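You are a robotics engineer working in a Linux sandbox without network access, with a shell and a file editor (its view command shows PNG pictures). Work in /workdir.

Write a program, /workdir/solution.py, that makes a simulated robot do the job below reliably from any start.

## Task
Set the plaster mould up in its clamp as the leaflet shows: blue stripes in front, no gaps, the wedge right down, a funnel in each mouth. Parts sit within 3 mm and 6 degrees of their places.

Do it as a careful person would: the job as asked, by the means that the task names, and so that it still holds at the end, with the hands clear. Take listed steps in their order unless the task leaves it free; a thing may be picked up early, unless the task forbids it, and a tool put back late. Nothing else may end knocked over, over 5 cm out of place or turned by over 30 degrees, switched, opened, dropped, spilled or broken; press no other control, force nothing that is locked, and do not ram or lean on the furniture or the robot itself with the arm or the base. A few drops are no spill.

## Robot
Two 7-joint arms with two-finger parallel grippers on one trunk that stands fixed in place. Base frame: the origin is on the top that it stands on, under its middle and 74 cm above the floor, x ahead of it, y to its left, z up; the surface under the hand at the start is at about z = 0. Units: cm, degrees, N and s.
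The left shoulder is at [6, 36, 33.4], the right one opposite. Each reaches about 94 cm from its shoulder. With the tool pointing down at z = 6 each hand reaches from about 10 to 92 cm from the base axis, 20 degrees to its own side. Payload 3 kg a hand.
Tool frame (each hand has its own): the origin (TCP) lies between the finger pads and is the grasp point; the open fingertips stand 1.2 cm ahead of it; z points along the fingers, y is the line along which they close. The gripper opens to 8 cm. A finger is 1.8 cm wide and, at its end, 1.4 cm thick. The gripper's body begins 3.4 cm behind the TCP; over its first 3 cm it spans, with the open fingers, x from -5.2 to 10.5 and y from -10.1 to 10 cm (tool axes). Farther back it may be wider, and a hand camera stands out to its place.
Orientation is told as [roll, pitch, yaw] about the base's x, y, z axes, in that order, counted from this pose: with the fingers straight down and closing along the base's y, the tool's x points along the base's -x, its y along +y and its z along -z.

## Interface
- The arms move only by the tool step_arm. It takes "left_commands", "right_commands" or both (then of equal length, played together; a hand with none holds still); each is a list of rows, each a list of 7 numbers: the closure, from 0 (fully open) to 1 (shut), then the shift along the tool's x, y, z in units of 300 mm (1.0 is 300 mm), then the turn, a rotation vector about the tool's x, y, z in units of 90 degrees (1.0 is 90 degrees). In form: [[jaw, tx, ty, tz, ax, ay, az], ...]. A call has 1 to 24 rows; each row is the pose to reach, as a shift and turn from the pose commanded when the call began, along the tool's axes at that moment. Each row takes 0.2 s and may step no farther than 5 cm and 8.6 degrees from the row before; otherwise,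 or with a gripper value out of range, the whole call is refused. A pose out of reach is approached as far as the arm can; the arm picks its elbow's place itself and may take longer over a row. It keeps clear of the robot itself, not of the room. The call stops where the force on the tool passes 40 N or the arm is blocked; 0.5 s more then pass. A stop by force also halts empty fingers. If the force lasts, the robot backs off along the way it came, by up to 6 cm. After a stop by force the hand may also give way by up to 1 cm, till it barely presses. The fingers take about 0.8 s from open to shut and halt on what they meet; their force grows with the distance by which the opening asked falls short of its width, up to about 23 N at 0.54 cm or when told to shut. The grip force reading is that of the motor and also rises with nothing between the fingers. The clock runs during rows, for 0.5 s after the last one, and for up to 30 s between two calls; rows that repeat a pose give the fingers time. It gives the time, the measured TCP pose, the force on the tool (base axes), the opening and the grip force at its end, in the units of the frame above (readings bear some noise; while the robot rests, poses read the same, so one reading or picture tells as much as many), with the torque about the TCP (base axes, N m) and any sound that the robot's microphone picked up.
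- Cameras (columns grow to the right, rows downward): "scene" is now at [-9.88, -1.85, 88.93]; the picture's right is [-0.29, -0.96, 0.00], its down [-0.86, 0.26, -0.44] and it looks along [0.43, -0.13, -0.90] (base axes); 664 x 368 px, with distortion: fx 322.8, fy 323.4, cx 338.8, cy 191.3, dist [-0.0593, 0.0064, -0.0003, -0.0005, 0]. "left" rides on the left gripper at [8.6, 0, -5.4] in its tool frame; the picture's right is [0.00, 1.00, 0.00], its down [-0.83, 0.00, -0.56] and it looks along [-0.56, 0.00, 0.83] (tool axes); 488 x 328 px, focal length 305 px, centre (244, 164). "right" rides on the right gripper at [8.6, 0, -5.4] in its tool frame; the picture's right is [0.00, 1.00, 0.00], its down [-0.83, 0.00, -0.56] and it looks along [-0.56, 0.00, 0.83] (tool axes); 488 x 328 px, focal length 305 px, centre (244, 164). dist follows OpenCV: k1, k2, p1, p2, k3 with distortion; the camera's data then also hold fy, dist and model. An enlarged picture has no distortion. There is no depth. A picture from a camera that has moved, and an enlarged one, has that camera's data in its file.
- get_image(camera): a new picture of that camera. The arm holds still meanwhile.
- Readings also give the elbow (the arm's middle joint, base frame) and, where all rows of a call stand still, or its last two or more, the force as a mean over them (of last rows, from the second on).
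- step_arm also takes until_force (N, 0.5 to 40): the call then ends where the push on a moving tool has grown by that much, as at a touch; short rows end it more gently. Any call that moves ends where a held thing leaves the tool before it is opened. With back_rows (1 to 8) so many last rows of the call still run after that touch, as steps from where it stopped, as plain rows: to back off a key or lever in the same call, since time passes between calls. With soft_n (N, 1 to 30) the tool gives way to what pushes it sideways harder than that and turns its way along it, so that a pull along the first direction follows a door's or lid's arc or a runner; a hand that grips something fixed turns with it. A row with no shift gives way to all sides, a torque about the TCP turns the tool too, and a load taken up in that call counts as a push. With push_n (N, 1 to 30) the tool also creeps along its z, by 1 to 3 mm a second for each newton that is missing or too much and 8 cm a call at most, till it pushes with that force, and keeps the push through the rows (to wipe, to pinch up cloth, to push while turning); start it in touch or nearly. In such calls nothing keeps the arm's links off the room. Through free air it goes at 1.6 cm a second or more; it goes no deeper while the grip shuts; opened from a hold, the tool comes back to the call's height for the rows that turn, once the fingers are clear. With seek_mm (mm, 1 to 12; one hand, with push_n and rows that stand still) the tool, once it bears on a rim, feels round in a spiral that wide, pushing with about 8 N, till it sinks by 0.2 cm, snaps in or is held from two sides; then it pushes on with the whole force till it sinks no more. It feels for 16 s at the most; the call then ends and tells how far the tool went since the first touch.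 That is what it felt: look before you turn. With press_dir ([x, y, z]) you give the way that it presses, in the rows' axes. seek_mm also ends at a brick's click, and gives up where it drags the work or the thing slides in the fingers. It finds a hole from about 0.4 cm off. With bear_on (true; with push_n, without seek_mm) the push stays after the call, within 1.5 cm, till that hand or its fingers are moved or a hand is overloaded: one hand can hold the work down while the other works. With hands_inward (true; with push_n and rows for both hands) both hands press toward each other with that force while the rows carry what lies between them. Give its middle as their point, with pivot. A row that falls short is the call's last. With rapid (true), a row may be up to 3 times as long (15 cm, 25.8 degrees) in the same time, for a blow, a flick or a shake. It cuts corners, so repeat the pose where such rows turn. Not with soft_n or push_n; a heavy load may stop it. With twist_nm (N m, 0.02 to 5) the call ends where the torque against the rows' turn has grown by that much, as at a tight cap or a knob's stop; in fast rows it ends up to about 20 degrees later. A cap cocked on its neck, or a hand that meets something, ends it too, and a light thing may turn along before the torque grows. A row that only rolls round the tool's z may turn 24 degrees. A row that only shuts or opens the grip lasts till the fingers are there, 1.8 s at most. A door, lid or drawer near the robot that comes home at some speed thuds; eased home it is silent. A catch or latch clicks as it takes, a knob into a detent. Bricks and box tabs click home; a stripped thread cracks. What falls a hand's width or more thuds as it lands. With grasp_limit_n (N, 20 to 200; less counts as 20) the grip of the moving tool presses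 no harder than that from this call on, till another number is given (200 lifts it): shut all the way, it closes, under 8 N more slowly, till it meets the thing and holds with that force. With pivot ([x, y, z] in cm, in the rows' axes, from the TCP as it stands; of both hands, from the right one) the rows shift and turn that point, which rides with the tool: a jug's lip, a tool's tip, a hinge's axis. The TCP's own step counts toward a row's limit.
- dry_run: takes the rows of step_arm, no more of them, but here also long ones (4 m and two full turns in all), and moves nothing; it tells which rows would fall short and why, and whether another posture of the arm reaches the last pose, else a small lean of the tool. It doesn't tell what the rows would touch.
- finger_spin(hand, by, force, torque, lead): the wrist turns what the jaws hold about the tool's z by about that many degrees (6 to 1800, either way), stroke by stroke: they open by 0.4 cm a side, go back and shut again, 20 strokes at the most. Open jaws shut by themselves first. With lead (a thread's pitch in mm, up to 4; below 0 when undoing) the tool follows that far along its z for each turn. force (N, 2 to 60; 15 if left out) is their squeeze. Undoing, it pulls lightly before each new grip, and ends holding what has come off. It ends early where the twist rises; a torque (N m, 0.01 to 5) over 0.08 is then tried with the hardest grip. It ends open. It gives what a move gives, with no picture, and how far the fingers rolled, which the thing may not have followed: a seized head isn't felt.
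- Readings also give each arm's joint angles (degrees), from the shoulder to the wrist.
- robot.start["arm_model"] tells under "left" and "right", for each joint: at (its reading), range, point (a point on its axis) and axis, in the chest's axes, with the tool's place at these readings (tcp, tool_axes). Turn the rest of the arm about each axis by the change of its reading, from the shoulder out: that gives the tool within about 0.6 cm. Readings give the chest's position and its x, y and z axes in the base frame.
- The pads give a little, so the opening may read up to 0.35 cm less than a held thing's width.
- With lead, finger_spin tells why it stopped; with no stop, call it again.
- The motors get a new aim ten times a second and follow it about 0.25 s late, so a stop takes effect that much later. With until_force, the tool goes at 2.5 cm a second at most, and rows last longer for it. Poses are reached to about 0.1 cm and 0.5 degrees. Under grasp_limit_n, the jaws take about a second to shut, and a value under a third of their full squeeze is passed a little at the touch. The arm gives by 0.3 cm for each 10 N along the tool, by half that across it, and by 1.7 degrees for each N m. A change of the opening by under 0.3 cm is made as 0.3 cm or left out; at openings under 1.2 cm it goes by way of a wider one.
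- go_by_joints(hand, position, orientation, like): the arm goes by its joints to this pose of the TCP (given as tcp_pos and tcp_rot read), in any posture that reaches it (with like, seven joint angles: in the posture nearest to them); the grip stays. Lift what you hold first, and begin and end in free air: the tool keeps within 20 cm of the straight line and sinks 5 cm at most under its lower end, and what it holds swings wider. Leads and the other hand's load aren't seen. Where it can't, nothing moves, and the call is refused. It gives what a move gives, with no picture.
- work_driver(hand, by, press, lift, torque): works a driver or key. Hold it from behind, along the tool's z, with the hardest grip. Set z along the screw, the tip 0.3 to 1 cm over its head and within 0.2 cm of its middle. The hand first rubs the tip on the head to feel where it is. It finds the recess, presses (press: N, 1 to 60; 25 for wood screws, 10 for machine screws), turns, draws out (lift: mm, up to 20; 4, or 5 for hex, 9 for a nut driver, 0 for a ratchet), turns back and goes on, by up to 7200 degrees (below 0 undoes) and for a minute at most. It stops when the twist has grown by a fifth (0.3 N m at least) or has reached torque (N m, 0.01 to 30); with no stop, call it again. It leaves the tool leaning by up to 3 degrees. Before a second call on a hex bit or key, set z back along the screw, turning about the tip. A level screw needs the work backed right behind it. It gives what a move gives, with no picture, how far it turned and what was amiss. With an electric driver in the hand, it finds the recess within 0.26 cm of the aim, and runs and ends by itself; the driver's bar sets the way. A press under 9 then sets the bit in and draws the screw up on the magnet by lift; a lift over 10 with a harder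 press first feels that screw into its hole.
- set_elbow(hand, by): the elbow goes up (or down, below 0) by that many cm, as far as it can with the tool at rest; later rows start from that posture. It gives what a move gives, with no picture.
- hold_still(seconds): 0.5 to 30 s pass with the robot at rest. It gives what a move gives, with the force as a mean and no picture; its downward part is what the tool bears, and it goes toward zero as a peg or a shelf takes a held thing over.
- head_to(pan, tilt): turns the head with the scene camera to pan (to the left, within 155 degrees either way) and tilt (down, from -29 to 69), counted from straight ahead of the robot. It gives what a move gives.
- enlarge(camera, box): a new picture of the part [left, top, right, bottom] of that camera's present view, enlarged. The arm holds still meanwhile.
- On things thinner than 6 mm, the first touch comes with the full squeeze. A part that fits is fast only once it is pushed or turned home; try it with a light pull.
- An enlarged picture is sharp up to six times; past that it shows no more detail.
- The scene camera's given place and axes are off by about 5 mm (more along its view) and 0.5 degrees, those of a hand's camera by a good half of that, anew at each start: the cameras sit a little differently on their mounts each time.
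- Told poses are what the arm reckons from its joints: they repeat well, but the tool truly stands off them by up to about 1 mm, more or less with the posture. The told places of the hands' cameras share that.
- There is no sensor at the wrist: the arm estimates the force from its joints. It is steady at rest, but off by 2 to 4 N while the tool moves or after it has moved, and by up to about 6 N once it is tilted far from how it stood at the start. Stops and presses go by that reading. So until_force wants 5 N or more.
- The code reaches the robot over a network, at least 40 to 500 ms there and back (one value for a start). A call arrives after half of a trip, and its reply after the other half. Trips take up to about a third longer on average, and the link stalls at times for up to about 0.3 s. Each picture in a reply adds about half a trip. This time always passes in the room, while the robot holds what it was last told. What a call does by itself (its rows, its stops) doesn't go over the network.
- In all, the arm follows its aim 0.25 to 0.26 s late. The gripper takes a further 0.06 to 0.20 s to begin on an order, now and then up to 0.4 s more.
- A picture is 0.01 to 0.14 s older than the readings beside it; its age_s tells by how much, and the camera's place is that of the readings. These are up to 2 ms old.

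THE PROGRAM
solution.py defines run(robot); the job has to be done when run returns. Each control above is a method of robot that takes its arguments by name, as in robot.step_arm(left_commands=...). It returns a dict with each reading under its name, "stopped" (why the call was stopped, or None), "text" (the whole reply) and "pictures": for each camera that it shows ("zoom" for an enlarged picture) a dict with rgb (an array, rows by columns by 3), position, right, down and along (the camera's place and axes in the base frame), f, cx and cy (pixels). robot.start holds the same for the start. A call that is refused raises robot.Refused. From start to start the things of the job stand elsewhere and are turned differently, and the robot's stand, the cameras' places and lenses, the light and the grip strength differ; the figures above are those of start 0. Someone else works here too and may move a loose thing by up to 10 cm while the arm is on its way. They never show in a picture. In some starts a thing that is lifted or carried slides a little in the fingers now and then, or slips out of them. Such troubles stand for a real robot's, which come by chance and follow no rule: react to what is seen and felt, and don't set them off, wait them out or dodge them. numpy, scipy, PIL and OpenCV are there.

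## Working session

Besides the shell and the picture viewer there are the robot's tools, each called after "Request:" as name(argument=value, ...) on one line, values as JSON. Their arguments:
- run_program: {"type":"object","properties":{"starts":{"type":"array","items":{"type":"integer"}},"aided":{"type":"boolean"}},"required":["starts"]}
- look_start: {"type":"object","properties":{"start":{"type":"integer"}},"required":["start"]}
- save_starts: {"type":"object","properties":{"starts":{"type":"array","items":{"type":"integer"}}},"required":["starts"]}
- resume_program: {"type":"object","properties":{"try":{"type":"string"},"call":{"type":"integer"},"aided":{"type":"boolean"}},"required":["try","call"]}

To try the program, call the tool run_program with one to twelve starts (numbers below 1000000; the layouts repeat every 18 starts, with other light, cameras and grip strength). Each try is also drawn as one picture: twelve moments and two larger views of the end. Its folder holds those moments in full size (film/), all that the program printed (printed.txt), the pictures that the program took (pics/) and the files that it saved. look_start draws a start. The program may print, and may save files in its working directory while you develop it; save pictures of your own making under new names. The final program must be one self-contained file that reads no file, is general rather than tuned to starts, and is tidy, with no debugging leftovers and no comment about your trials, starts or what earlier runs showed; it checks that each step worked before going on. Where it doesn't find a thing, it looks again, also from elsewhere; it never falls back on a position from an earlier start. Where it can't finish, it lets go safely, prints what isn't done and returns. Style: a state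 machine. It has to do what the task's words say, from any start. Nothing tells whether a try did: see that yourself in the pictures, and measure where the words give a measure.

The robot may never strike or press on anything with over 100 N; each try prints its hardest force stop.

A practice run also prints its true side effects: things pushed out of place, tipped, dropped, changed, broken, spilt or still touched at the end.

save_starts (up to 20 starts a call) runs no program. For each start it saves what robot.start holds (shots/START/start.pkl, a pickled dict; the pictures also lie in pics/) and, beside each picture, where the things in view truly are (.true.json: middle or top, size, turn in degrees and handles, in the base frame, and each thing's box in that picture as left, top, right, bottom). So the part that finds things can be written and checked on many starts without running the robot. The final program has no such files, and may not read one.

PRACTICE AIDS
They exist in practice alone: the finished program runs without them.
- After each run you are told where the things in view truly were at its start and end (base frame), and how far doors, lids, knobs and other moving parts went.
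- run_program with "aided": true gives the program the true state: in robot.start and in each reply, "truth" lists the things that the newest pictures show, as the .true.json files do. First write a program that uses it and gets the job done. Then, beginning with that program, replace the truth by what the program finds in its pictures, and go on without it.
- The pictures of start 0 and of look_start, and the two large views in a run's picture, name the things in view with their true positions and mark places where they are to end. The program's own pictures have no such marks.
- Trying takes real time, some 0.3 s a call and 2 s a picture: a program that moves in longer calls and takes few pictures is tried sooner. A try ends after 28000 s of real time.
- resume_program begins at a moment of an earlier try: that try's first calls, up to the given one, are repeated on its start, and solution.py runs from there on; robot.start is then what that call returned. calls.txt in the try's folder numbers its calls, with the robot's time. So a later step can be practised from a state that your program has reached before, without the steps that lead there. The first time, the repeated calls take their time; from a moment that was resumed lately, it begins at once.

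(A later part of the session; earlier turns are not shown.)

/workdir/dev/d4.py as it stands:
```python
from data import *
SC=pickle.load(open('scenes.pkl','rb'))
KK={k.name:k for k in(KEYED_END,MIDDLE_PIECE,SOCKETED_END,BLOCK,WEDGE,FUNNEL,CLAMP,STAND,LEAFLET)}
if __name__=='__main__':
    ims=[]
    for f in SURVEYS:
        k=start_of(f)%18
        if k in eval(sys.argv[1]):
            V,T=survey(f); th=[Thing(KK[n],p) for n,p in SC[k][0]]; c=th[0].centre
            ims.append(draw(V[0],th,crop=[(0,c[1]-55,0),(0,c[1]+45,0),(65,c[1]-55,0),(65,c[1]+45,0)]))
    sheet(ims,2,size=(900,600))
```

```bash
cd /workdir; cat src/70_job.py; cat src/35_parts.py src/50_body.py
```

```text
# ---------------------------------------------------------------- the job as a state machine

MOST_TROUBLES, MOST_MOVES = 30, 40
CLEAR, FAR, PRESS = 18.0, 52.0, 28
CALIBRATION_SIGHTS = ((0, 85, 42), (100, 60, 27), (180, 55, 28), (260, 60, 27))
DESCENT = ((2.3, 2.5), (-0.5, 0.8))  # heights above the goal, and the speeds on the way to them
NUDGES = np.vstack([np.zeros(3), 0.36 * turn(EZ, [90, 270, 30, 210, 150, 330]) @ EX])
SEARCHES = (((-10, 24), (-10, 0), (-10, -24)), ((-22, 36), (0, 30), (6, 10), (-22, 0), (6, -10), (0, -30), (-22, -36)))


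def sights_near(bearing, elevation, reach):
    return [(bearing + b, min(90, elevation + e), reach + r, abs(b) / 20 + e / 10 + r / 6)
            for b in (0, -20, 20, -40, 40) for e in (0, 10, 20) for r in (0, 6)]


class Job:
    """Each state is a method that does its part, checks it and returns the next state."""

    def __init__(self, robot):
        self.rig = Rig(robot)
        self.bench = Bench(self.rig)
        self.step = self.move = self.first_grasp = None
        self.holding = self.pressed = self.shaken = False
        self.examined, self.rechecked, self.fresh_views, self.doubted = set(), set(), [], frame()
        self.troubles = self.moves = self.setbacks = 0

    def run(self):
        state = self.draw_back
        while state:
            try:
                state = state()
            except Trouble as trouble:
                print(f"Trouble: {trouble}.")
                self.troubles += 1
                state = self.recover if self.troubles <= MOST_TROUBLES else self.give_up

    # ---- getting about and looking

    def load(self, hand):
        """What the hand holds, or None, and the boxes that both fill if it slides a little."""
        boxes = hand_boxes(hand.width)
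        if not self.holding or hand is not self.move.hand:
            return None, boxes
        held, in_jaws = self.move.thing, inverse(self.move.grasp)
        return held, Boxes.joined([boxes, held.kind.boxes.at(in_jaws), held.kind.boxes.at(shifted(in_jaws, SLIDE * EZ))])

    def swing(self, hand, posture):
        """Take the hand, with what it holds, to the posture on a free way that the robot accepts."""
        held, boxes = self.load(hand)
        for _ in range(6):
            stops = self.bench.planner(hand, held, hand.other.angles).route(posture, boxes)
            if stops is None:
                break
            if all(hand.swing(stop) for stop in stops if np.abs(hand.angles - stop).max() > 1):
                return
        hand.shunned.append(hand.chain.tool_pose(posture))
        if hand.pose[2, 3] < 40:
            hand.reach(raised(hand.pose, 4))
        raise Trouble(f"there is no free way for the {hand.side} arm")

    def park(self, hand):
        if hand.astray > 3:
            self.swing(hand, hand.aside)

    def view_of(self, hand, target, sights):
        """A picture of the target from the best of the sights that the hand can get to, or None."""
        self.park(hand.other)
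        for posture in self.bench.planner(hand).viewpoints(target, sights)[:3]:
            with suppress(Trouble):
                self.swing(hand, posture)
                return hand.look()
        return None

    def calibrate(self, hand):
        """Learn how the hand's camera sits, from pictures of the clamp on all sides."""
        if hand.eye.calibrated:
            return
        bench, veer = self.bench, 25 * (self.troubles % 3)
        sights = [sights_near(bearing + veer, *rest) for bearing, *rest in CALIBRATION_SIGHTS]
        views = list(filter(None, (self.view_of(hand, bench.clamp.centre, choice) for choice in sights)))
        clamp, score = calibrate_on(bench.clamp, hand.eye, views, bench.things(but=bench.clamp)) if len(views) > 1 else (None, 0)
        if score < 0.68:
            raise Trouble(f"the {hand.side} camera does not make out the clamp")
        bench.clamp.pose, hand.eye.calibrated = clamp.pose, True

    def handier(self, point):
        """Both hands, first the one for which the point lies at the easier distance."""
        return sorted(self.rig.hands, key=lambda hand: abs(np.linalg.norm(point[:2] - hand.chain.shoulder[:2]) - 42))

    def find_clamp(self):
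        for pan in self.rig.robot.start["head pan, tilt"][0] + np.array([0, -35, 35]):
            overview = self.rig.overview(pan)
            for self.bench.clamp in discover([overview], [CLAMP], TABLE, self.bench.things()):
                self.bench.props = discover([overview], [LEAFLET], self.bench.area(), self.bench.things())
                for hand in self.rig.hands:
                    hand.make_way_for(self.bench.clamp.centre)
                return overview
        raise Trouble("the clamp is not to be seen")

    # ---- holding things

    def check_hold(self):
        """See how the thing now sits in the jaws; returns the picture."""
        move, hand, thing = self.move, self.move.hand, self.move.thing
        view, before = hand.look(), move.grasp
        if not hand.gripping:
            raise Trouble(f"the {thing.kind.name} slipped from the jaws")
        thing.pose = hand.pose @ inverse(before)
        thing.pose = held_pose(thing, view, hand.pose, self.bench.things(but=thing))
        move.grasp = inverse(thing.pose) @ hand.pose
        if distance(move.grasp, before) > 0.6 or angle_between(move.grasp, before) > 6:
            raise Trouble(f"the {thing.kind.name} slid in the jaws")
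        return view

    def aim(self, height):
        """The tool's pose that holds the thing at a height above its goal; in the clamp that is a little to the right."""
        lead = self.step.lead + self.step.slant * height if self.move.final else 0
        return shifted(self.move.goal @ self.move.grasp, lead * self.bench.clamp.pose[:3, 0] + height * EZ)

    def let_go(self):
        move, hand = self.move, self.move.hand
        hand.set_jaws(move.opening)
        move.thing.pose, self.holding = move.goal, False
        hand.glide(raised(hand.pose, HOVER))

    def clear_hands(self):
        """Raise both hands above the things, and let go of what is stuck in them."""
        for hand in self.rig.hands:
            if hand.gripping:
                hand.set_jaws(self.move.opening)
            if hand.pose[2, 3] < CLEAR:
                hand.reach(raised(hand.pose, CLEAR - hand.pose[2, 3]), force=15)
            hand.set_jaws(FULLY_OPEN)

    # ---- states

    def draw_back(self):
        """Take the hands away from the wall behind the table."""
        for hand in self.rig.hands:
            if hand.pose[0, 3] > FAR:
                hand.glide(shifted(hand.pose, (FAR - hand.pose[0, 3], 0, 2)), speed=5)
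        return self.survey

    def survey(self):
        """Find the clamp and all loose things, from the head and then from above with the hands."""
        bench, self.bench.surveyed = self.bench, False
        for hand in sorted(self.rig.hands, key=lambda hand: -hand.astray):
            self.swing(hand, LOOKOUT)
        overview = self.rig.overview(angle_about(EZ, EX, bench.clamp.centre + 10 * EX)) if bench.clamp else self.find_clamp()
        views, self.fresh_views = [overview, *self.fresh_views], []
        for offsets in SEARCHES:
            for x, y in offsets:
                target = bench.clamp.centre * (1, 1, 0) + (x, y, 2) + min(4, self.troubles) * turn(EZ, 100 * self.troubles) @ EX
                hand = self.handier(target)[0]
                self.calibrate(hand)
                views += filter(None, [self.view_of(hand, target, [(b, e, 42, (90 - e) / 10) for b in range(0, 360, 45) for e in (75, 88)])])
            if not overview.eye.calibrated:
                fit(bench.clamp, [overview], bench.body, FIXED, (1.6, 1.2, 0.8, 0.5, 0.3, 0.15), eye=overview.eye)
                overview.eye.calibrated = True
            bench.take_stock(views)
            if not bench.missing():
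                break
        bench.hunt(views)
        bench.surveyed = True
        return self.choose

    def choose(self):
        """Plan the next transfer; a thing is examined before it is taken."""
        bench = self.bench
        if self.shaken and bench.done and bench.done[-1].kind is not FUNNEL:
            bench.doubt(bench.done[-1])
        self.shaken = False
        if not bench.steps_left():
            return self.inspect
        self.step = step = bench.steps_left()[0]
        for intruder in bench.intruders(step)[:1]:
            if intruder not in self.examined:
                return self.look_at(intruder)
        things = [thing for thing in bench.loose if thing.kind is step.kind or (
            family(thing.kind) is family(step.kind) and thing not in self.examined)]
        if not things:
            raise Trouble(f"no {step.kind.name} is to be seen")
        self.move = bench.plan(self.rig.hands, things, step)
        if self.move is None:
            for thing in set(things) - self.examined:
                return self.look_at(thing)
            for hand in self.rig.hands:
                hand.shunned.clear()
            self.examined.clear()
            raise Trouble(f"there is no way to take the {step.kind.name}")
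        if not self.move.hand.eye.calibrated:
            self.calibrate(self.move.hand)
            return self.choose
        return self.approach if self.move.thing in self.examined else self.examine

    def look_at(self, thing):
        self.move = Transfer(self.handier(thing.centre)[0], thing)
        return self.examine

    def examine(self):
        """Look at the thing from close by until its place and its way round are certain."""
        thing, bench, views = self.move.thing, self.bench, []
        for hand in (self.move.hand,) * 4 + (self.move.hand.other,) * 2:
            self.calibrate(hand)
            cover = bench.things(but=thing)
            view = self.view_of(hand, thing.centre, close_sights(thing, cover, views))
            if view is None:
                continue
            views.append(view)
            self.fresh_views = views
            if len(views) == 1:
                thing.pose = relocate(thing, view, cover).pose
            found, margin = identify(fit(thing, views, cover, ANY_WAY), views, cover)
            if agreement(found, views, cover) < 0.55:
                bench.dismiss(thing)
                raise Trouble(f"the {thing.kind.name} is not where it was seen")
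            thing.kind, thing.pose = found.kind, settled(found)
            if len(views) > 1 and margin > 3.5:
                bench.refine(views, but=thing)
                self.examined.add(thing)
                self.fresh_views = []
                if thing.kind is not self.step.kind or thing not in bench.intruders(self.step):
                    return self.choose
                bench.align_assembly(views)
                return self.tick_off if in_place(thing, bench.placed(self.step), view) else self.choose
        bench.dismiss(thing)
        raise Trouble(f"the pictures do not show which way round the {thing.kind.name} is")

    def approach(self):
        """Bring the open jaws round the thing, looking on the way whether it is still there."""
        move, hand, thing = self.move, self.move.hand, self.move.thing
        self.moves += 1
        if self.moves > MOST_MOVES:
            return self.give_up
        self.park(hand.other)
        self.swing(hand, move.above_thing)
        hand.set_jaws(move.opening)
        self.examined.discard(thing)
        for height, limit in ((HOVER, 1.0), (0.0, 0.5)):
            if not hand.reach(raised(thing.pose @ move.grasp, height)):
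                hand.shunned.append(thing.pose @ move.grasp)
                raise Trouble(f"the hand met something on its way to the {thing.kind.name}")
            view, cover = hand.look(), self.bench.things(but=thing)
            found = fit(thing, [view], cover, UNTURNED, (0.6, 0.4, 0.2))
            edges = edges_found(found, view, view.outline(thing, cover))
            if len(edges) < 15:
                continue
            if edges.mean() > 0.35 and mismatch(found, thing) < limit:
                thing.pose = found.pose
            elif distance(thing.pose, self.doubted) > 0.5:
                self.doubted, self.fresh_views = thing.pose, [view]
                raise Trouble(f"the {thing.kind.name} has been moved")
        hand.reach(thing.pose @ move.grasp)
        return self.grip if move.width else self.shove

    def shove(self):
        """Push the thing along the table, out of its corner."""
        move, hand = self.move, self.move.hand
        start, end = hand.pose, move.goal @ move.grasp
        way = unit((end - start)[:3, 3])
        if not hand.reach(shifted(end, way), force=10):
            hand.shunned.append(start)
            raise Trouble(f"the {move.thing.kind.name} cannot be pushed")
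        hand.glide(shifted(end, -0.5 * way))
        self.let_go()
        self.bench.loose.remove(move.thing)
        return self.survey

    def grip(self):
        """Shut the jaws on the thing and lift it."""
        move, hand, bench = self.move, self.move.hand, self.bench
        hand.set_jaws(0)
        if abs(hand.width - move.width) > 0.6:
            raise Trouble(f"the jaws did not close on the {move.thing.kind.name}")
        if move.thing.kind in MOULD_KINDS and mismatch(move.thing, bench.placed(self.step)) < 1:
            hand.reach(shifted(hand.pose, self.step.lead * bench.clamp.pose[:3, 0]), speed=1.0)
        lifted = hand.reach(raised(hand.pose, 2.5), force=15)
        if hand.gripping and not lifted:
            raise Trouble(f"the {move.thing.kind.name} does not come free")
        self.holding, self.pressed, self.first_grasp, self.setbacks = True, False, move.grasp, 0
        return self.carry

    def carry(self):
        """Carry the thing low and slowly to above its goal; only where that cannot be done is it swung high."""
        move, hand = self.move, self.move.hand
        self.check_hold()
        held, boxes = self.load(hand)
        way = self.bench.planner(hand, held, hand.other.angles).low_way(move, raised(self.aim(HOVER), -HOVER), boxes)
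        if way is None or not hand.trace(way):
            self.check_hold()
            hand.reach(raised(hand.pose, max(0, HOVER - apply(held.pose, held.kind.shape.corners)[:, 2].min())), force=15)
            self.check_hold()
            self.swing(hand, move.above_goal)
        return self.lower if move.final else self.put_aside

    def put_aside(self):
        """Set the thing down on the table, to be taken in another way or to be out of the way."""
        for height, speed in DESCENT:
            self.check_hold()
            if not self.move.hand.reach(self.aim(height), speed):
                break
        if distance(self.move.hand.pose, self.aim(0)) > 4:
            raise Trouble(f"the {self.move.thing.kind.name} met something on its way down")
        self.let_go()
        return self.examine

    def lower(self):
        """Bring the part down a little beside its place, aiming anew on the way and feeling round where it meets a rim."""
        move, hand, bench, step = self.move, self.move.hand, self.bench, self.step
        in_clamp, nudges = inverse(bench.clamp.pose) @ move.goal, list(NUDGES)

        def elevation():
            return hand.pose[2, 3] - self.aim(0)[2, 3]

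        for height, speed in DESCENT:
            bench.align_assembly([self.check_hold()])
            while True:
                move.goal = bench.clamp.pose @ shifted(in_clamp, nudges[0])
                hand.reach(self.aim(elevation()))
                hand.reach(self.aim(height), speed)
                if elevation() < max(height, 0) + step.play:
                    break
                hand.glide(raised(hand.pose, 0.6))
                self.check_hold()
                del nudges[0]
                if not nudges:
                    raise Trouble(f"the {step.kind.name} does not go down into its place")
        return self.release if step.kind in (WEDGE, FUNNEL) else self.slide

    def slide(self):
        """Push the part to the left until it bears on its neighbour."""
        hand, left = self.move.hand, -self.bench.clamp.pose[:3, 0]
        hand.reach(shifted(hand.pose, (self.step.lead + 0.6) * left), speed=0.4, force=12)
        return self.release

    def release(self):
        self.let_go()
        return self.press if self.step.kind is WEDGE else self.verify

    def press(self):
        """Push the wedge right down with the shut fingers."""
        bench, wedge = self.bench, self.move.thing
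        top = apply(bench.placed(self.step).pose, np.insert(np.mean(WEDGE_PROFILE[2:], 0), 1, 0))
        for hand in (self.move.hand, self.move.hand.other):
            for pose, posture in bench.planner(hand, but=wedge).pushes(top, range(0, 360, 30))[:1]:
                self.calibrate(hand)
                self.park(hand.other)
                self.swing(hand, posture)
                hand.set_jaws(0)
                hand.reach(raised(pose, 2.5))
                hand.reach(raised(pose, -1.5), speed=0.6, force=PRESS)
                hand.glide(raised(pose, HOVER))
                hand.set_jaws(FULLY_OPEN)
                self.move.hand, self.pressed = hand, True
                return self.verify
        raise Trouble("the top of the wedge is out of reach")

    def verify(self):
        """Measure where the part has come to sit; if one picture leaves a doubt, it is examined."""
        bench, thing, step = self.bench, self.move.thing, self.step
        view, cover = self.move.hand.look(), bench.things(but=thing)
        bench.align_assembly([view])
        thing.pose = bench.placed(step).pose
        found = fit(thing, [view], cover, ANY_WAY)
        return self.tick_off if in_place(found, thing, view) and agreement(found, [view], cover) > 0.4 else self.examine

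    def tick_off(self):
        if self.step.kind is WEDGE and not self.pressed:
            return self.press
        self.bench.loose.remove(self.move.thing)
        self.bench.done.append(self.step)
        return self.choose

    def inspect(self):
        """Look the whole mould over from the front; a funnel or the wedge that seems amiss is examined anew."""
        bench = self.bench
        target = apply(bench.clamp.pose, (MOULD / 2 + 1.5, 0, 6))
        hand, front = self.handier(target)[0], heading(bench.clamp.pose) - 90
        self.calibrate(hand)
        views = list(filter(None, (self.view_of(hand, target, sights_near(front + aside, 40, 28)) for aside in (-25, 25))))
        for step in bench.amiss(views):
            if step not in self.rechecked:
                self.rechecked.add(step)
                bench.doubt(step)
                return self.choose if step.kind in (WEDGE, FUNNEL) else self.give_up
        return self.finish

    def recover(self):
        """Go on with what the hand still holds, or else get the hands clear for a new survey."""
        self.rig.call("hold_still", seconds=1.0)
        if self.holding:
            if self.move.hand.gripping:
                return self.replan
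            self.holding, self.shaken = False, True
            self.bench.loose.remove(self.move.thing)
        self.clear_hands()
        return self.survey

    def replan(self):
        """Find a new way for the held thing; a heavy one that has slid far, or one that will not go in, is taken anew."""
        move = self.move
        self.setbacks += 1
        if self.setbacks > 3:
            move.hand.shunned.append(move.goal @ move.grasp)
            self.shaken = True
        regrip = self.setbacks > 3 or (move.thing.kind in MOULD_KINDS and distance(move.grasp, self.first_grasp) > 1.2)
        self.move = self.bench.onward(move, self.step, regrip) or move
        return self.carry

    def finish(self):
        for hand in self.rig.hands:
            with suppress(Trouble):
                self.park(hand)

    def give_up(self):
        """Set down what is held, draw back and tell what is left."""
        with suppress(Trouble):
            if self.holding:
                hand = self.move.hand
                self.move = self.bench.onward(replace(self.move, final=True), self.step, regrip=True) or self.move
                with suppress(Trouble):
                    self.carry()
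                hand.reach(raised(hand.pose, -hand.pose[2, 3]), force=6)
                self.let_go()
            self.clear_hands()
        print("Not done:", ", ".join(step.kind.name for step in self.bench.steps_left()) or "the last inspection")
        return self.finish


def run(robot):
    Job(robot).run()
# ---------------------------------------------------------------- the things of the job
# Their frames follow the leaflet: x runs from the plain post to the slanted one, y to the back, z up.

WIDTH, HEIGHT, FLOOR = 5.6, 7.8, 1.2
END, MIDDLE, PAD = 3.0, 4.2, 2.0
MOUTH, STRIPE, ROUNDING = 0.85, 4.45, 0.045
CAVITY = ((MOUTH, HEIGHT), (MOUTH, 5.8), (1.5, 3.3), (1.5, 2.9), (0.9, 1.2))
WEDGE_PROFILE = ((0, 0), (1.56, 0), (2.85, 10.4), (0, 10.4))
FUNNEL_SPOUT, FUNNEL_BOWL = ((0.55, 0), (0.75, 0.35), (0.75, 1.3)), ((1.15, 1.3), (1.75, 2.6), (1.75, 4.0))


@dataclass(eq=False)
class Kind:
    name: str
    colour: str
    shape: Shape
    boxes: Boxes


@dataclass(eq=False)
class Thing:
    kind: Kind
    pose: np.ndarray

    @property
    def centre(self):
        return apply(self.pose, self.kind.shape.centre)

    @property
    def boxes(self):
        return self.kind.boxes.at(self.pose)

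    @property
    def extent(self):
        return bounds(apply(self.pose, self.kind.shape.corners))


def plain_kind(name, colour, solids, **details):
    return Kind(name, colour, Shape(solids, **details), Boxes.spanning(*map(bounds, solids)))


def mould_kind(name, thickness, open_sides):
    lines = []
    for side in open_sides:
        outline = [(y, z) for y, z in CAVITY] + [(-y, z) for y, z in CAVITY[::-1]]
        lines += [(np.array([(side * thickness / 2, y, z) for y, z in outline]), side * EX),
                  (arc(MOUTH, HEIGHT, side * thickness / 2, 90 * side, 90 * side + 180), EZ)]

    def hollow(points):
        radii, heights = np.array(CAVITY[::-1]).T
        radius = np.interp(points[:, 2], heights, radii, left=0)
        return np.any([np.hypot(points[:, 0] - side * thickness / 2, points[:, 1]) < radius for side in open_sides], 0)

    body = brick(-thickness / 2, thickness / 2, -WIDTH / 2, WIDTH / 2, 0, HEIGHT)
    return plain_kind(name, "cream", [body], lines=lines, hollow=hollow)


def column(radius, z0, z1):
    """Boxes that fill an upright cylinder."""
    slab = Boxes.spanning((-0.98 * radius, 0.98 * radius, -0.38 * radius, 0.38 * radius, z0, z1))
    return Boxes.joined(slab.at(on_table(0, 0, yaw)) for yaw in range(0, 180, 45))


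def funnel_kind():
    shape = Shape([lathe(*FUNNEL_SPOUT), lathe(*FUNNEL_BOWL)], lines=[(arc(1.57, 4.0), EZ)])
    return Kind("funnel", "yellow", shape, Boxes.joined([Boxes.spanning((-0.6, 0.6, -0.6, 0.6, 0, 1.5)), column(1.75, 1.5, 4.0)]))


def clamp_kind():
    rail = prism(((2.88, FLOOR), (3.6, FLOOR), (3.6, 2.0), (3.1, 2.0), (2.88, 1.65)), 11.15)[:, [1, 0, 2]] + 11.17 * EX
    slanted_post = prism(((22.35, FLOOR), (23.0, 6.6), (23.33, 7.2), (25.35, 7.2), (25.35, FLOOR)), 3.35)
    return plain_kind("clamp", "slate", [
        brick(-2, 25.35, -4, 4, 0, FLOOR), rail, rail * (1, -1, 1), brick(-2, 0, -3.35, 3.35, FLOOR, 7.7),
        slanted_post, brick(-4.1, -2, -2, 2, 0, 0.45), brick(25.35, 27.5, -2, 2, 0, 0.45)], spacing=0.5)


def leaflet_kind():
    lean = frame((0, 0, 0.75), turn(EX, -30))
    sheet = apply(lean, brick(-21, 21, 0, 0.1, 0, 29.7))
    return Kind("leaflet", "paper", Shape([sheet], spacing=1.0), Boxes.spanning((-21, 21, 0, 15, 0, 29.7)).at(lean))


KEYED_END = mould_kind("keyed mould end", END, [1])
MIDDLE_PIECE = mould_kind("middle mould piece", MIDDLE, [1, -1])
SOCKETED_END = mould_kind("socketed mould end", END, [-1])
BLOCK = plain_kind("pressure block", "brown", [
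    brick(*np.array([-PAD / 2, PAD / 2, -WIDTH / 2, WIDTH / 2, 0, 7.0]) + ROUNDING * np.tile([1, -1], 3))])
WEDGE = plain_kind("wedge", "red", [prism(WEDGE_PROFILE, 2.2)])
FUNNEL = funnel_kind()
CLAMP = clamp_kind()
STAND = plain_kind("funnel stand", "wood", [brick(-11.77, 11.77, -2.8, 2.8, 0, 2.2)], spacing=0.5)
LEAFLET = leaflet_kind()

ENDS, MOULD_KINDS = (KEYED_END, SOCKETED_END), (KEYED_END, MIDDLE_PIECE, SOCKETED_END)


def about(point, axis, degrees):
    """A turn about the axis through the point, or a stack of them."""
    return frame(point) @ frame(rotation=turn(unit(axis), degrees)) @ frame(np.negative(point))


def flips(kind):
    return np.array([frame()] + [about(kind.shape.centre, axis, 180) for axis in np.eye(3)])


def symmetries(kind):
    """The turns, in its own frame, after which a thing is as good as before."""
    return about((0, 0, 0), EZ, np.arange(0, 360, 15)) if kind is FUNNEL else flips(kind) if kind is BLOCK else frame()[None]


def lookalikes(thing):
    """The thing itself and whatever could be mistaken for it at the same place."""
    if thing.kind is WEDGE:
        tip, top = np.mean(WEDGE_PROFILE[:2], 0), np.mean(WEDGE_PROFILE[2:], 0)
        return [thing, Thing(WEDGE, thing.pose @ about((tip[0], 0, 0), (top[0] - tip[0], 0, top[1]), 180))]
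    if thing.kind in MOULD_KINDS:
        return [Thing(kind, thing.pose @ flip) for kind in (ENDS if thing.kind in ENDS else [thing.kind]) for flip in flips(kind)]
    return [thing]
# ---------------------------------------------------------------- the robot's own body

HAND_CAMERA = frame((8.6, 0, -5.4), turn(EY, -34.2) @ turn(EZ, 90))
FULLY_OPEN, FINGERTIP = 8.0, 1.2
LOOKOUT, ASIDE = np.array([15.0, -35, 0, 115, 0, 95, -20]), np.array([-10.0, -35, 0, 115, 0, 95, -20])
MAST = plain_kind("camera mast", "", [
    brick(-5.2, 5.2, -5.2, 5.2, 0, 8), brick(-12, 8, -3, 3, 8, 12.5), brick(-5, 2, -2.2, 2.2, 12.5, 28),
    brick(-11, -1, -2.2, 2.2, 28, 50), brick(-16, -8, -2.5, 2.5, 50, 80)], spacing=5)
ARM_BASE = plain_kind("arm base", "", [brick(-15.5, 7.2, -9.5, 9.5, 0, 3), brick(-13, 1, -7.5, 7.5, 3, 14), lathe((6.5, 0), (6.5, 30))], spacing=5)
ARM_BASE.boxes = Boxes.joined([Boxes.spanning((-15.5, 7.2, -9.5, 9.5, 0, 3), (-13, 1, -7.5, 7.5, 3, 14)), column(6.5, 0, 30)])


def hand_boxes(width):
    """The gripper with its camera and wrist, in the tool frame."""
    half = width / 2
    return Boxes.spanning(
        (-0.9, 0.9, half, half + 1.4, -2.0, FINGERTIP), (-0.9, 0.9, -half - 1.4, -half, -2.0, FINGERTIP),
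        (-1.05, 1.05, half, half + 2.5, -3.4, -1.4), (-1.05, 1.05, -half - 2.5, -half, -3.4, -1.4),
        (-2.0, 2.0, -10.2, 10.2, -11.0, -3.4), (-5.2, -2.0, -1.7, 1.7, -8.2, -4.5), (8.0, 11.0, -1.3, 1.3, -8.5, -5.0),
        (2.0, 9.0, -0.7, 0.7, -10.0, -7.0), (-4.5, 4.5, -10.0, 10.0, -15.5, -11.0))


def finger_balls(tool, width):
    balls = np.array([(0, side * (width / 2 + radius), z, radius) for side in (-1, 1)
                      for z, radius in ((0.6, 1.6), (-0.8, 1.6), (-2.4, 2.0), (-3.8, 2.0))])
    return np.c_[apply(tool, balls[:, :3]), balls[:, 3]]


def arm_balls(chain, angles):
    """Balls (x, y, z, radius) that cover an arm from its shoulder to its flange, for a stack of postures."""
    links = chain.links(angles)
    elbow, wrist = (apply(links[..., i, :, :], chain.points[i][None]) for i in (3, 4))
    flange = apply(links[..., 6, :, :] @ chain.tool, [(0, 0, -16), (0, 0, -23)])
    shoulder = apply(links[..., 0, :, :], chain.shoulder + np.array([[-6], [0], [6]]) * chain.axes[1])
    upper = chain.shoulder + np.array([[0.25], [0.5], [0.75], [1.0]]) * (elbow - chain.shoulder)
    fore = elbow + np.array([[0.2], [0.4], [0.6], [0.8], [1.0]]) * (wrist - elbow)
    centres = np.concatenate([shoulder, upper, fore, flange], -2)
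    radii = np.array([7.5, 7.5, 7.5, 8.0, 8.0, 9.0, 10.0, 9.0, 8.0, 9.5, 10.5, 9.0, 6.0, 7.5])
    return np.concatenate([centres, np.broadcast_to(radii[:, None], (*centres.shape[:-1], 1))], -1)


def ball_gap(balls, others):
    spans = np.linalg.norm(balls[..., :, None, :3] - others[..., None, :, :3], axis=-1)
    return (spans - balls[..., :, None, 3] - others[..., None, :, 3]).min((-1, -2))


def gap_to_balls(boxes, balls):
    return (boxes.gap_to_points(balls[..., :3]) - balls[..., 3]).min(-1)
```

```bash
cd /workdir; cat src/10_geometry.py src/30_shapes.py src/55_robot.py; cat dev/p1.py | head -40
```

```text
import itertools
from collections import Counter
from contextlib import suppress
from dataclasses import dataclass, field, replace

import cv2
import numpy as np
from scipy.ndimage import maximum_filter1d
from scipy.optimize import least_squares
from scipy.spatial import ConvexHull
from scipy.spatial.transform import Rotation

EX, EY, EZ = np.eye(3)
HANDS = ("left", "right")
TOOL_DOWN = np.diag([-1.0, 1.0, -1.0])


# ---------------------------------------------------------------- geometry (cm, degrees)

def unit(v):
    v = np.asarray(v, float)
    return v / np.maximum(np.linalg.norm(v, axis=-1, keepdims=True), 1e-12)


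def turn(axis, degrees):
    """Rotation matrix about a unit axis, or a stack of them for an array of angles."""
    a = np.radians(np.asarray(degrees, float))[..., None, None]
    k = np.cross(np.eye(3), axis)
    return np.eye(3) + np.sin(a) * k + (1 - np.cos(a)) * (k @ k)


def rotation_vector(matrix):
    return Rotation.from_matrix(matrix).as_rotvec(degrees=True)


def rotation_matrix(vector):
    return Rotation.from_rotvec(vector, degrees=True).as_matrix()


def frame(position=(0, 0, 0), rotation=np.eye(3)):
    position, rotation = np.asarray(position, float), np.asarray(rotation, float)
    out = np.zeros(np.broadcast_shapes(position.shape[:-1], rotation.shape[:-2]) + (4, 4))
    out[..., :3, :3], out[..., :3, 3], out[..., 3, 3] = rotation, position, 1
    return out


def frame_of_axes(position, axes):
    return frame(position, Rotation.from_matrix(np.transpose(axes)).as_matrix())


def inverse(pose):
    back = np.swapaxes(pose[..., :3, :3], -1, -2)
    return frame(-(back @ pose[..., :3, 3:])[..., 0], back)


def apply(pose, points):
    return np.asarray(points, float) @ np.swapaxes(pose[..., :3, :3], -1, -2) + (
        pose[:3, 3] if pose.ndim == 2 else pose[..., None, :3, 3])


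def shifted(pose, shift):
    return frame(shift) @ pose


def raised(pose, height):
    return shifted(pose, (0, 0, height))


def heading(pose):
    return np.degrees(np.arctan2(pose[1, 0], pose[0, 0]))


def on_table(x, y, yaw):
    return frame((x, y, 0), turn(EZ, yaw))


def distance(a, b):
    return np.linalg.norm(a[:3, 3] - b[:3, 3])


def angle_between(a, b):
    return np.linalg.norm(rotation_vector(a[:3, :3].T @ b[:3, :3]))


def angle_of(u, v):
    return np.degrees(np.arccos(np.clip(np.dot(unit(u), unit(v)), -1, 1)))


def angle_about(axis, u, v):
    """Signed angle that turns u towards v about the axis."""
    along = (u @ axis) * (v @ axis)
    return np.degrees(np.arctan2(np.cross(u, v) @ axis, (u * v).sum(-1) - along))


def way_between(a, b, stride):
    """Poses on the straight way from a to b, no more than a stride and 6 degrees apart."""
    spin = rotation_vector(a[:3, :3].T @ b[:3, :3])
    count = int(max(distance(a, b) / stride, np.linalg.norm(spin) / 6)) + 1
    shares = np.arange(1, count + 1)[:, None] / count
    return frame(a[:3, 3] + shares * (b[:3, 3] - a[:3, 3]), a[:3, :3] @ rotation_matrix(shares * spin))


class Boxes:
    """Oriented boxes, each a pose and three half sizes."""

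    def __init__(self, poses, halves):
        self.poses = np.asarray(poses, float).reshape(-1, 4, 4)
        self.halves = np.asarray(halves, float).reshape(-1, 3)

    @staticmethod
    def spanning(*spans):
        spans = np.array(spans, float).reshape(-1, 3, 2)
        return Boxes(frame(spans.mean(2)), (spans[..., 1] - spans[..., 0]) / 2)

    @staticmethod
    def joined(groups):
        groups = list(groups)
        return Boxes(np.concatenate([g.poses for g in groups]), np.concatenate([g.halves for g in groups]))

    def at(self, pose):
        return Boxes(pose @ self.poses, self.halves)

    def grown(self, by):
        return Boxes(self.poses, self.halves + by)

    def gap_to_points(self, points):
        """Distance from each point to the nearest box."""
        outside = np.maximum(np.abs(apply(inverse(self.poses), points.reshape(-1, 3))) - self.halves[:, None], 0)
        return np.sqrt((outside ** 2 @ np.ones(3)).min(0)).reshape(points.shape[:-1])

    def gap(self, poses, other, enough=2.1):
        """For each pose of these boxes, a lower bound of their distance to the other boxes."""
        mine = np.reshape(poses, (-1, 1, 4, 4)) @ self.poses
        centres, reach = mine[..., :3, 3], (np.abs(mine[..., :3, :3]) @ self.halves[..., None])[..., 0] + enough
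        middles, theirs = other.poses[:, :3, 3], (np.abs(other.poses[:, :3, :3]) @ other.halves[..., None])[..., 0]
        near = np.flatnonzero(((middles + theirs > (centres - reach).min((0, 1), initial=np.inf))
                               & (middles - theirs < (centres + reach).max((0, 1), initial=-np.inf))).all(1))
        n, i, j = np.nonzero(np.logical_and.reduce([
            np.abs(centres[..., k, None] - middles[near, k]) < reach[..., k, None] + theirs[near, k] for k in range(3)]))
        j = near[j]
        a, b = np.swapaxes(mine[n, i, :3, :3], 1, 2), np.swapaxes(other.poses[j, :3, :3], 1, 2)
        axes = np.concatenate([a, b, unit(np.cross(a[:, :, None], b[:, None]).reshape(-1, 9, 3) + 1e-9)], 1)
        spans = np.concatenate([a * self.halves[i, :, None], b * other.halves[j, :, None]], 1)
        free = np.abs(axes @ (centres[n, i] - middles[j])[..., None]) - np.abs(axes @ np.swapaxes(spans, 1, 2)) @ np.ones((6, 1))
        out = np.full(len(mine), float(enough))
        np.minimum.at(out, n, free[..., 0].max(1, initial=-np.inf))
        return out
# ---------------------------------------------------------------- shapes

def brick(x0, x1, y0, y1, z0, z1):
    return np.array(list(itertools.product((x0, x1), (y0, y1), (z0, z1))), float)


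def prism(profile, half_width):
    return np.array([(x, y, z) for x, z in profile for y in (-half_width, half_width)], float)


def arc(radius, z, x=0.0, start=0, end=360):
    a = np.radians(np.arange(start, end + 1, 15))
    return np.stack([x + radius * np.cos(a), radius * np.sin(a), np.full(len(a), z)], 1)


def lathe(*profile):
    return np.vstack([arc(radius, z)[:-1] for radius, z in profile])


def bounds(points):
    return np.stack([points.min(0), points.max(0)], 1)


class Shape:
    """A body of convex solids as a camera sees it: points along its edges and points on its skin."""

    def __init__(self, solids, lines=(), hollow=lambda points: np.zeros(len(points), bool), spacing=0.3):
        hulls = [ConvexHull(solid) for solid in solids]
        self.planes = [np.unique(hull.equations.round(5), axis=0) for hull in hulls]
        self.corners = np.vstack(solids)
        self.centre = bounds(self.corners).mean(1)
        self.radius = np.linalg.norm(self.corners - self.centre, axis=1).max()
        edges = self.sample([edge for hull in hulls for edge in self.edges_of(hull)], spacing)
        points, normals = edges[:, 0], edges[:, 2:]
        first, second = (self.contains(points + 0.05 * unit(normals[:, i] - normals[:, 1 - i])) for i in (0, 1))
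        outside = self.contains(points + 0.05 * unit(normals.sum(1)))
        drawn = [(a, b, normal, normal) for line, normal in lines for a, b in zip(line, line[1:])]
        marks = self.sample(drawn, spacing)
        edges = np.concatenate([edges[~(outside | first | second | hollow(points))], marks])
        self.points, self.tangents, self.normals = edges[:, 0], edges[:, 1], edges[:, 2:]
        self.drawn = np.arange(len(edges)) >= len(edges) - len(marks)
        self.sharp = self.drawn | ((self.normals[:, 0] * self.normals[:, 1]).sum(1) < 0.85)
        skin, facing = self.scatter(hulls)
        keep = ~self.contains(skin + 0.02 * facing) & ~hollow(skin)
        self.skin, self.skin_normals = skin[keep], facing[keep]

    @staticmethod
    def edges_of(hull):
        for i, neighbours in enumerate(hull.neighbors):
            for j in neighbours[neighbours > i]:
                if hull.equations[i, :3] @ hull.equations[j, :3] < 0.9999:
                    a, b = hull.points[np.intersect1d(hull.simplices[i], hull.simplices[j])]
                    yield a, b, hull.equations[i, :3], hull.equations[j, :3]

    @staticmethod
    def sample(edges, spacing):
        rows = []
        for a, b, *normals in edges:
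            count = max(1, round(np.linalg.norm(b - a) / spacing))
            rows += [(a + (b - a) * (i + 0.5) / count, unit(b - a), *normals) for i in range(count)]
        return np.array(rows).reshape(-1, 4, 3)

    @staticmethod
    def scatter(hulls, count=600):
        triangles = np.concatenate([hull.points[hull.simplices] for hull in hulls])
        normals = np.concatenate([hull.equations[:, :3] for hull in hulls])
        areas = np.linalg.norm(np.cross(triangles[:, 1] - triangles[:, 0], triangles[:, 2] - triangles[:, 0]), axis=1)
        dice = np.random.default_rng(0)
        chosen = dice.choice(len(areas), count, p=areas / areas.sum())
        return np.einsum("ni,nij->nj", dice.dirichlet([1.5] * 3, count), triangles[chosen]), normals[chosen]

    def contains(self, points):
        return np.any([(points @ p[:, :3].T + p[:, 3]).max(1) < 1e-3 for p in self.planes], axis=0)

    def hides(self, points, eye):
        """Whether the body lies between each point and the eye."""
        rays = eye - points
        near = np.linalg.norm(np.cross(self.centre - points, unit(rays)), axis=1) < self.radius
        hidden = np.zeros(len(points), bool)
        for planes in self.planes if near.any() else ():
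            height = points[near] @ planes[:, :3].T + planes[:, 3] + 0.02
            slope = rays[near] @ planes[:, :3].T + 1e-9
            enters = np.where(slope < 0, -height / slope, 0).max(1, initial=0)
            hidden[near] |= enters < np.where(slope > 0, -height / slope, 1).min(1, initial=1)
        return hidden
# ---------------------------------------------------------------- driving the robot

ROW_TIME = 0.2


class Trouble(Exception):
    """Something did not go as planned."""


class Rig:
    """The robot with its latest readings."""

    def __init__(self, robot):
        self.robot, self.readings = robot, dict(robot.start)
        chest = frame_of_axes(self.readings["chest position"], self.readings["chest axes"])
        self.hands = [Hand(self, side, Chain(self.readings["arm_model"][side], chest)) for side in HANDS]
        self.head_eye = Eye()

    def call(self, control, **arguments):
        try:
            reply = getattr(self.robot, control)(**arguments)
        except self.robot.Refused as refusal:
            raise Trouble(f"{control} was refused: {refusal}") from None
        self.readings.update(reply)
        return reply

    def balls(self):
        return np.vstack([part for hand in self.hands
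                          for part in (finger_balls(hand.pose, hand.width), arm_balls(hand.chain, hand.angles))])

    def overview(self, pan):
        """A sharp picture of the table from the head, pasted together from enlargements."""
        self.call("head_to", pan=pan, tilt=62)
        self.call("hold_still", seconds=0.5)
        height, width = self.robot.start["pictures"]["scene"]["rgb"].shape[:2]
        boxes = [(0, 0, 1, 1)] + [(x, y, x + 0.32, y + 0.34) for x in (0.08, 0.34, 0.6) for y in (0.1, 0.38, 0.66)]
        pictures = [self.call("enlarge", camera="scene", box=box.tolist())["pictures"]["zoom"]
                    for box in np.multiply(boxes, (width, height) * 2).astype(int)]
        told = frame_of_axes(pictures[0]["position"], [pictures[0][axis] for axis in ("right", "down", "along")])
        return View(self.head_eye, told, pictures, self.balls())


class Hand:
    def __init__(self, rig, side, chain):
        self.rig, self.side, self.chain = rig, side, chain
        self.base = Thing(ARM_BASE, frame((*chain.shoulder[:2], 0)))
        self.eye, self.closure, self.aside = Eye(), 0.0, ASIDE
        self.shunned, self.refused = [], []

    @property
    def other(self):
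        return next(hand for hand in self.rig.hands if hand is not self)

    def reading(self, name):
        return np.array(self.rig.readings[f"{self.side}_{name}"], float)

    @property
    def pose(self):
        rotation = Rotation.from_euler("xyz", self.reading("tcp_rot"), degrees=True).as_matrix()
        return frame(self.reading("tcp_pos"), rotation @ TOOL_DOWN)

    @property
    def angles(self):
        return self.reading("joint angles")

    @property
    def width(self):
        return float(self.reading("gripper_width"))

    @property
    def gripping(self):
        return self.closure == 1 and self.width > 0.5

    @property
    def astray(self):
        """How far the tool is from its place at the side."""
        return distance(self.pose, self.chain.tool_pose(self.aside))

    def make_way_for(self, point):
        """Choose the place at the side so that the other arm can work at the point."""
        self.aside = np.r_[np.clip(self.chain.bearing(point) - 50, -70, ASIDE[0]), ASIDE[1:]]

    def shuns(self, pose):
        """Whether the pose is like one that the arm could not get to."""
        return any(distance(pose, other) < 3 and angle_between(pose, other) < 12 for other in self.shunned)

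    def balks_at(self, path):
        """Whether a path of postures leads through the middle of a swing that the robot has refused."""
        return any(np.abs(path - (a + b) / 2).max(1).min() < 0.35 * np.abs(b - a).max() for a, b in self.refused)

    def send(self, poses, **options):
        """Take the tool through the poses, one a row; tells whether nothing stopped it."""
        changes = inverse(self.pose) @ poses
        rows = np.c_[np.full(len(poses), self.closure), changes[:, :3, 3] / 30, rotation_vector(changes[:, :3, :3]) / 90]
        return not self.rig.call("step_arm", **{f"{self.side}_commands": rows.tolist()}, **options)["stopped"]

    def glide(self, goal, speed=8.0, **options):
        """Go straight towards the goal at the speed (cm/s), or faster if it is far."""
        return self.send(way_between(self.pose, goal, max(ROW_TIME * speed, distance(self.pose, goal) / 23.9)), **options)

    def trace(self, poses):
        """Go along a way of poses, in parts short enough to keep to it well."""
        return all(self.send(part) for part in np.array_split(poses, len(poses) // 16 + 1))

    def reach(self, goal, speed=2.5, force=8):
        """Go straight towards the goal until something pushes back; tells whether the tool got there."""
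        return self.glide(goal, speed, until_force=force) and distance(self.pose, goal) < 0.5

    def swing(self, angles):
        """Go by the joints to the posture; tells whether the robot took that on."""
        goal = self.chain.tool_pose(angles)
        orientation = Rotation.from_matrix(goal[:3, :3] @ TOOL_DOWN).as_euler("xyz", degrees=True)
        try:
            reply = self.rig.call("go_by_joints", hand=self.side, position=goal[:3, 3].tolist(),
                                  orientation=orientation.tolist(), like=angles.tolist())
        except Trouble:
            self.refused.append((self.angles, angles))
            return False
        if reply["stopped"] or distance(self.pose, goal) > 2:
            raise Trouble(f"the {self.side} arm was stopped on its way: {reply['stopped']}")
        return True

    def set_jaws(self, width):
        self.closure = float(np.clip(1 - width / FULLY_OPEN, 0, 1))
        self.rig.call("step_arm", **{f"{self.side}_commands": [[self.closure, 0, 0, 0, 0, 0, 0]] * 2})

    def look(self):
        self.rig.call("hold_still", seconds=0.5)
        picture = self.rig.call("get_image", camera=self.side)["pictures"][self.side]
        return View(self.eye, self.pose @ HAND_CAMERA, [picture], self.rig.balls())
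from data import *
from d4 import SC,KK
class FH:
    def __init__(s,rig,side): s.rig,s.side,s.chain,s.angles,s.shunned,s.aside=rig,side,CH[side],ASIDE,[],ASIDE; s.base=Thing(ARM_BASE,frame((*s.chain.shoulder[:2],0)))
    make_way_for=Hand.make_way_for; balks_at=Hand.balks_at; refused=[]
    def shuns(s,p): return False
    @property
    def pose(s): return s.chain.tool_pose(s.angles)
    @property
    def other(s): return next(h for h in s.rig.hands if h is not s)
class FR:
    def __init__(s): s.hands=[FH(s,h) for h in HANDS]
def bench(k):
    th=[Thing(KK[n],p) for n,p in SC[k][0]]; rig=FR(); B=Bench(rig); B.clamp=th[0]; B.surveyed=True
    for h in rig.hands: h.make_way_for(B.clamp.centre)
    B.props=[t for t in th if t.kind in(LEAFLET,STAND)]
    B.loose=[x for x in map(truth_thing,SC[k][1]) if x and x.kind not in(LEAFLET,STAND)]+[t for t in th if t.kind is FUNNEL and t.pose[2,2]<.9]
    return rig,B
def lean(T): return np.degrees(np.arccos(-T[2,2].clip(-1,1)))
def one(k):
    rig,B=bench(k); line=f'{k:2d} '; t0=time.time()
    for st in STEPS:
        for n in range(4):
            c=[t for t in B.loose if t.kind is st.kind]; ly=[t for t in c if t.pose[2,2]<.9]
            res=B.plan(rig.hands,ly or c,st)
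            if not res: line+=f'{st.kind.name[:2]}--NONE{c[0].centre.round().astype(int)} '; t=c[0]; break
            t=res.thing; h=res.hand
            if distance(res.goal,B.placed(st).pose)<7.1 and t.kind is st.kind:
                if res.cost>5 or n: line+=f'{st.kind.name[:2]}{h.side[0].upper()}{res.cost:.1f}/{lean(t.pose@res.grasp):.0f} '
                break
            line+=f'[{t.kind.name[:2]}{h.side[0].upper()}{res.cost:.1f}/{lean(t.pose@res.grasp):.0f} {t.centre[:2].round().astype(int)}->{res.goal[:2,3].round().astype(int)}]'; t.pose=res.goal
        B.loose.remove(t if t.kind is st.kind else c[0]); B.done.append(st)
    return line+f'{time.time()-t0:.0f}s'
if __name__=='__main__':
    from multiprocessing import Pool
    with Pool(2) as p:
        for r in p.imap(one,eval(sys.argv[1]) if len(sys.argv)>1 else sorted(SC)): print(r,flush=True)
```

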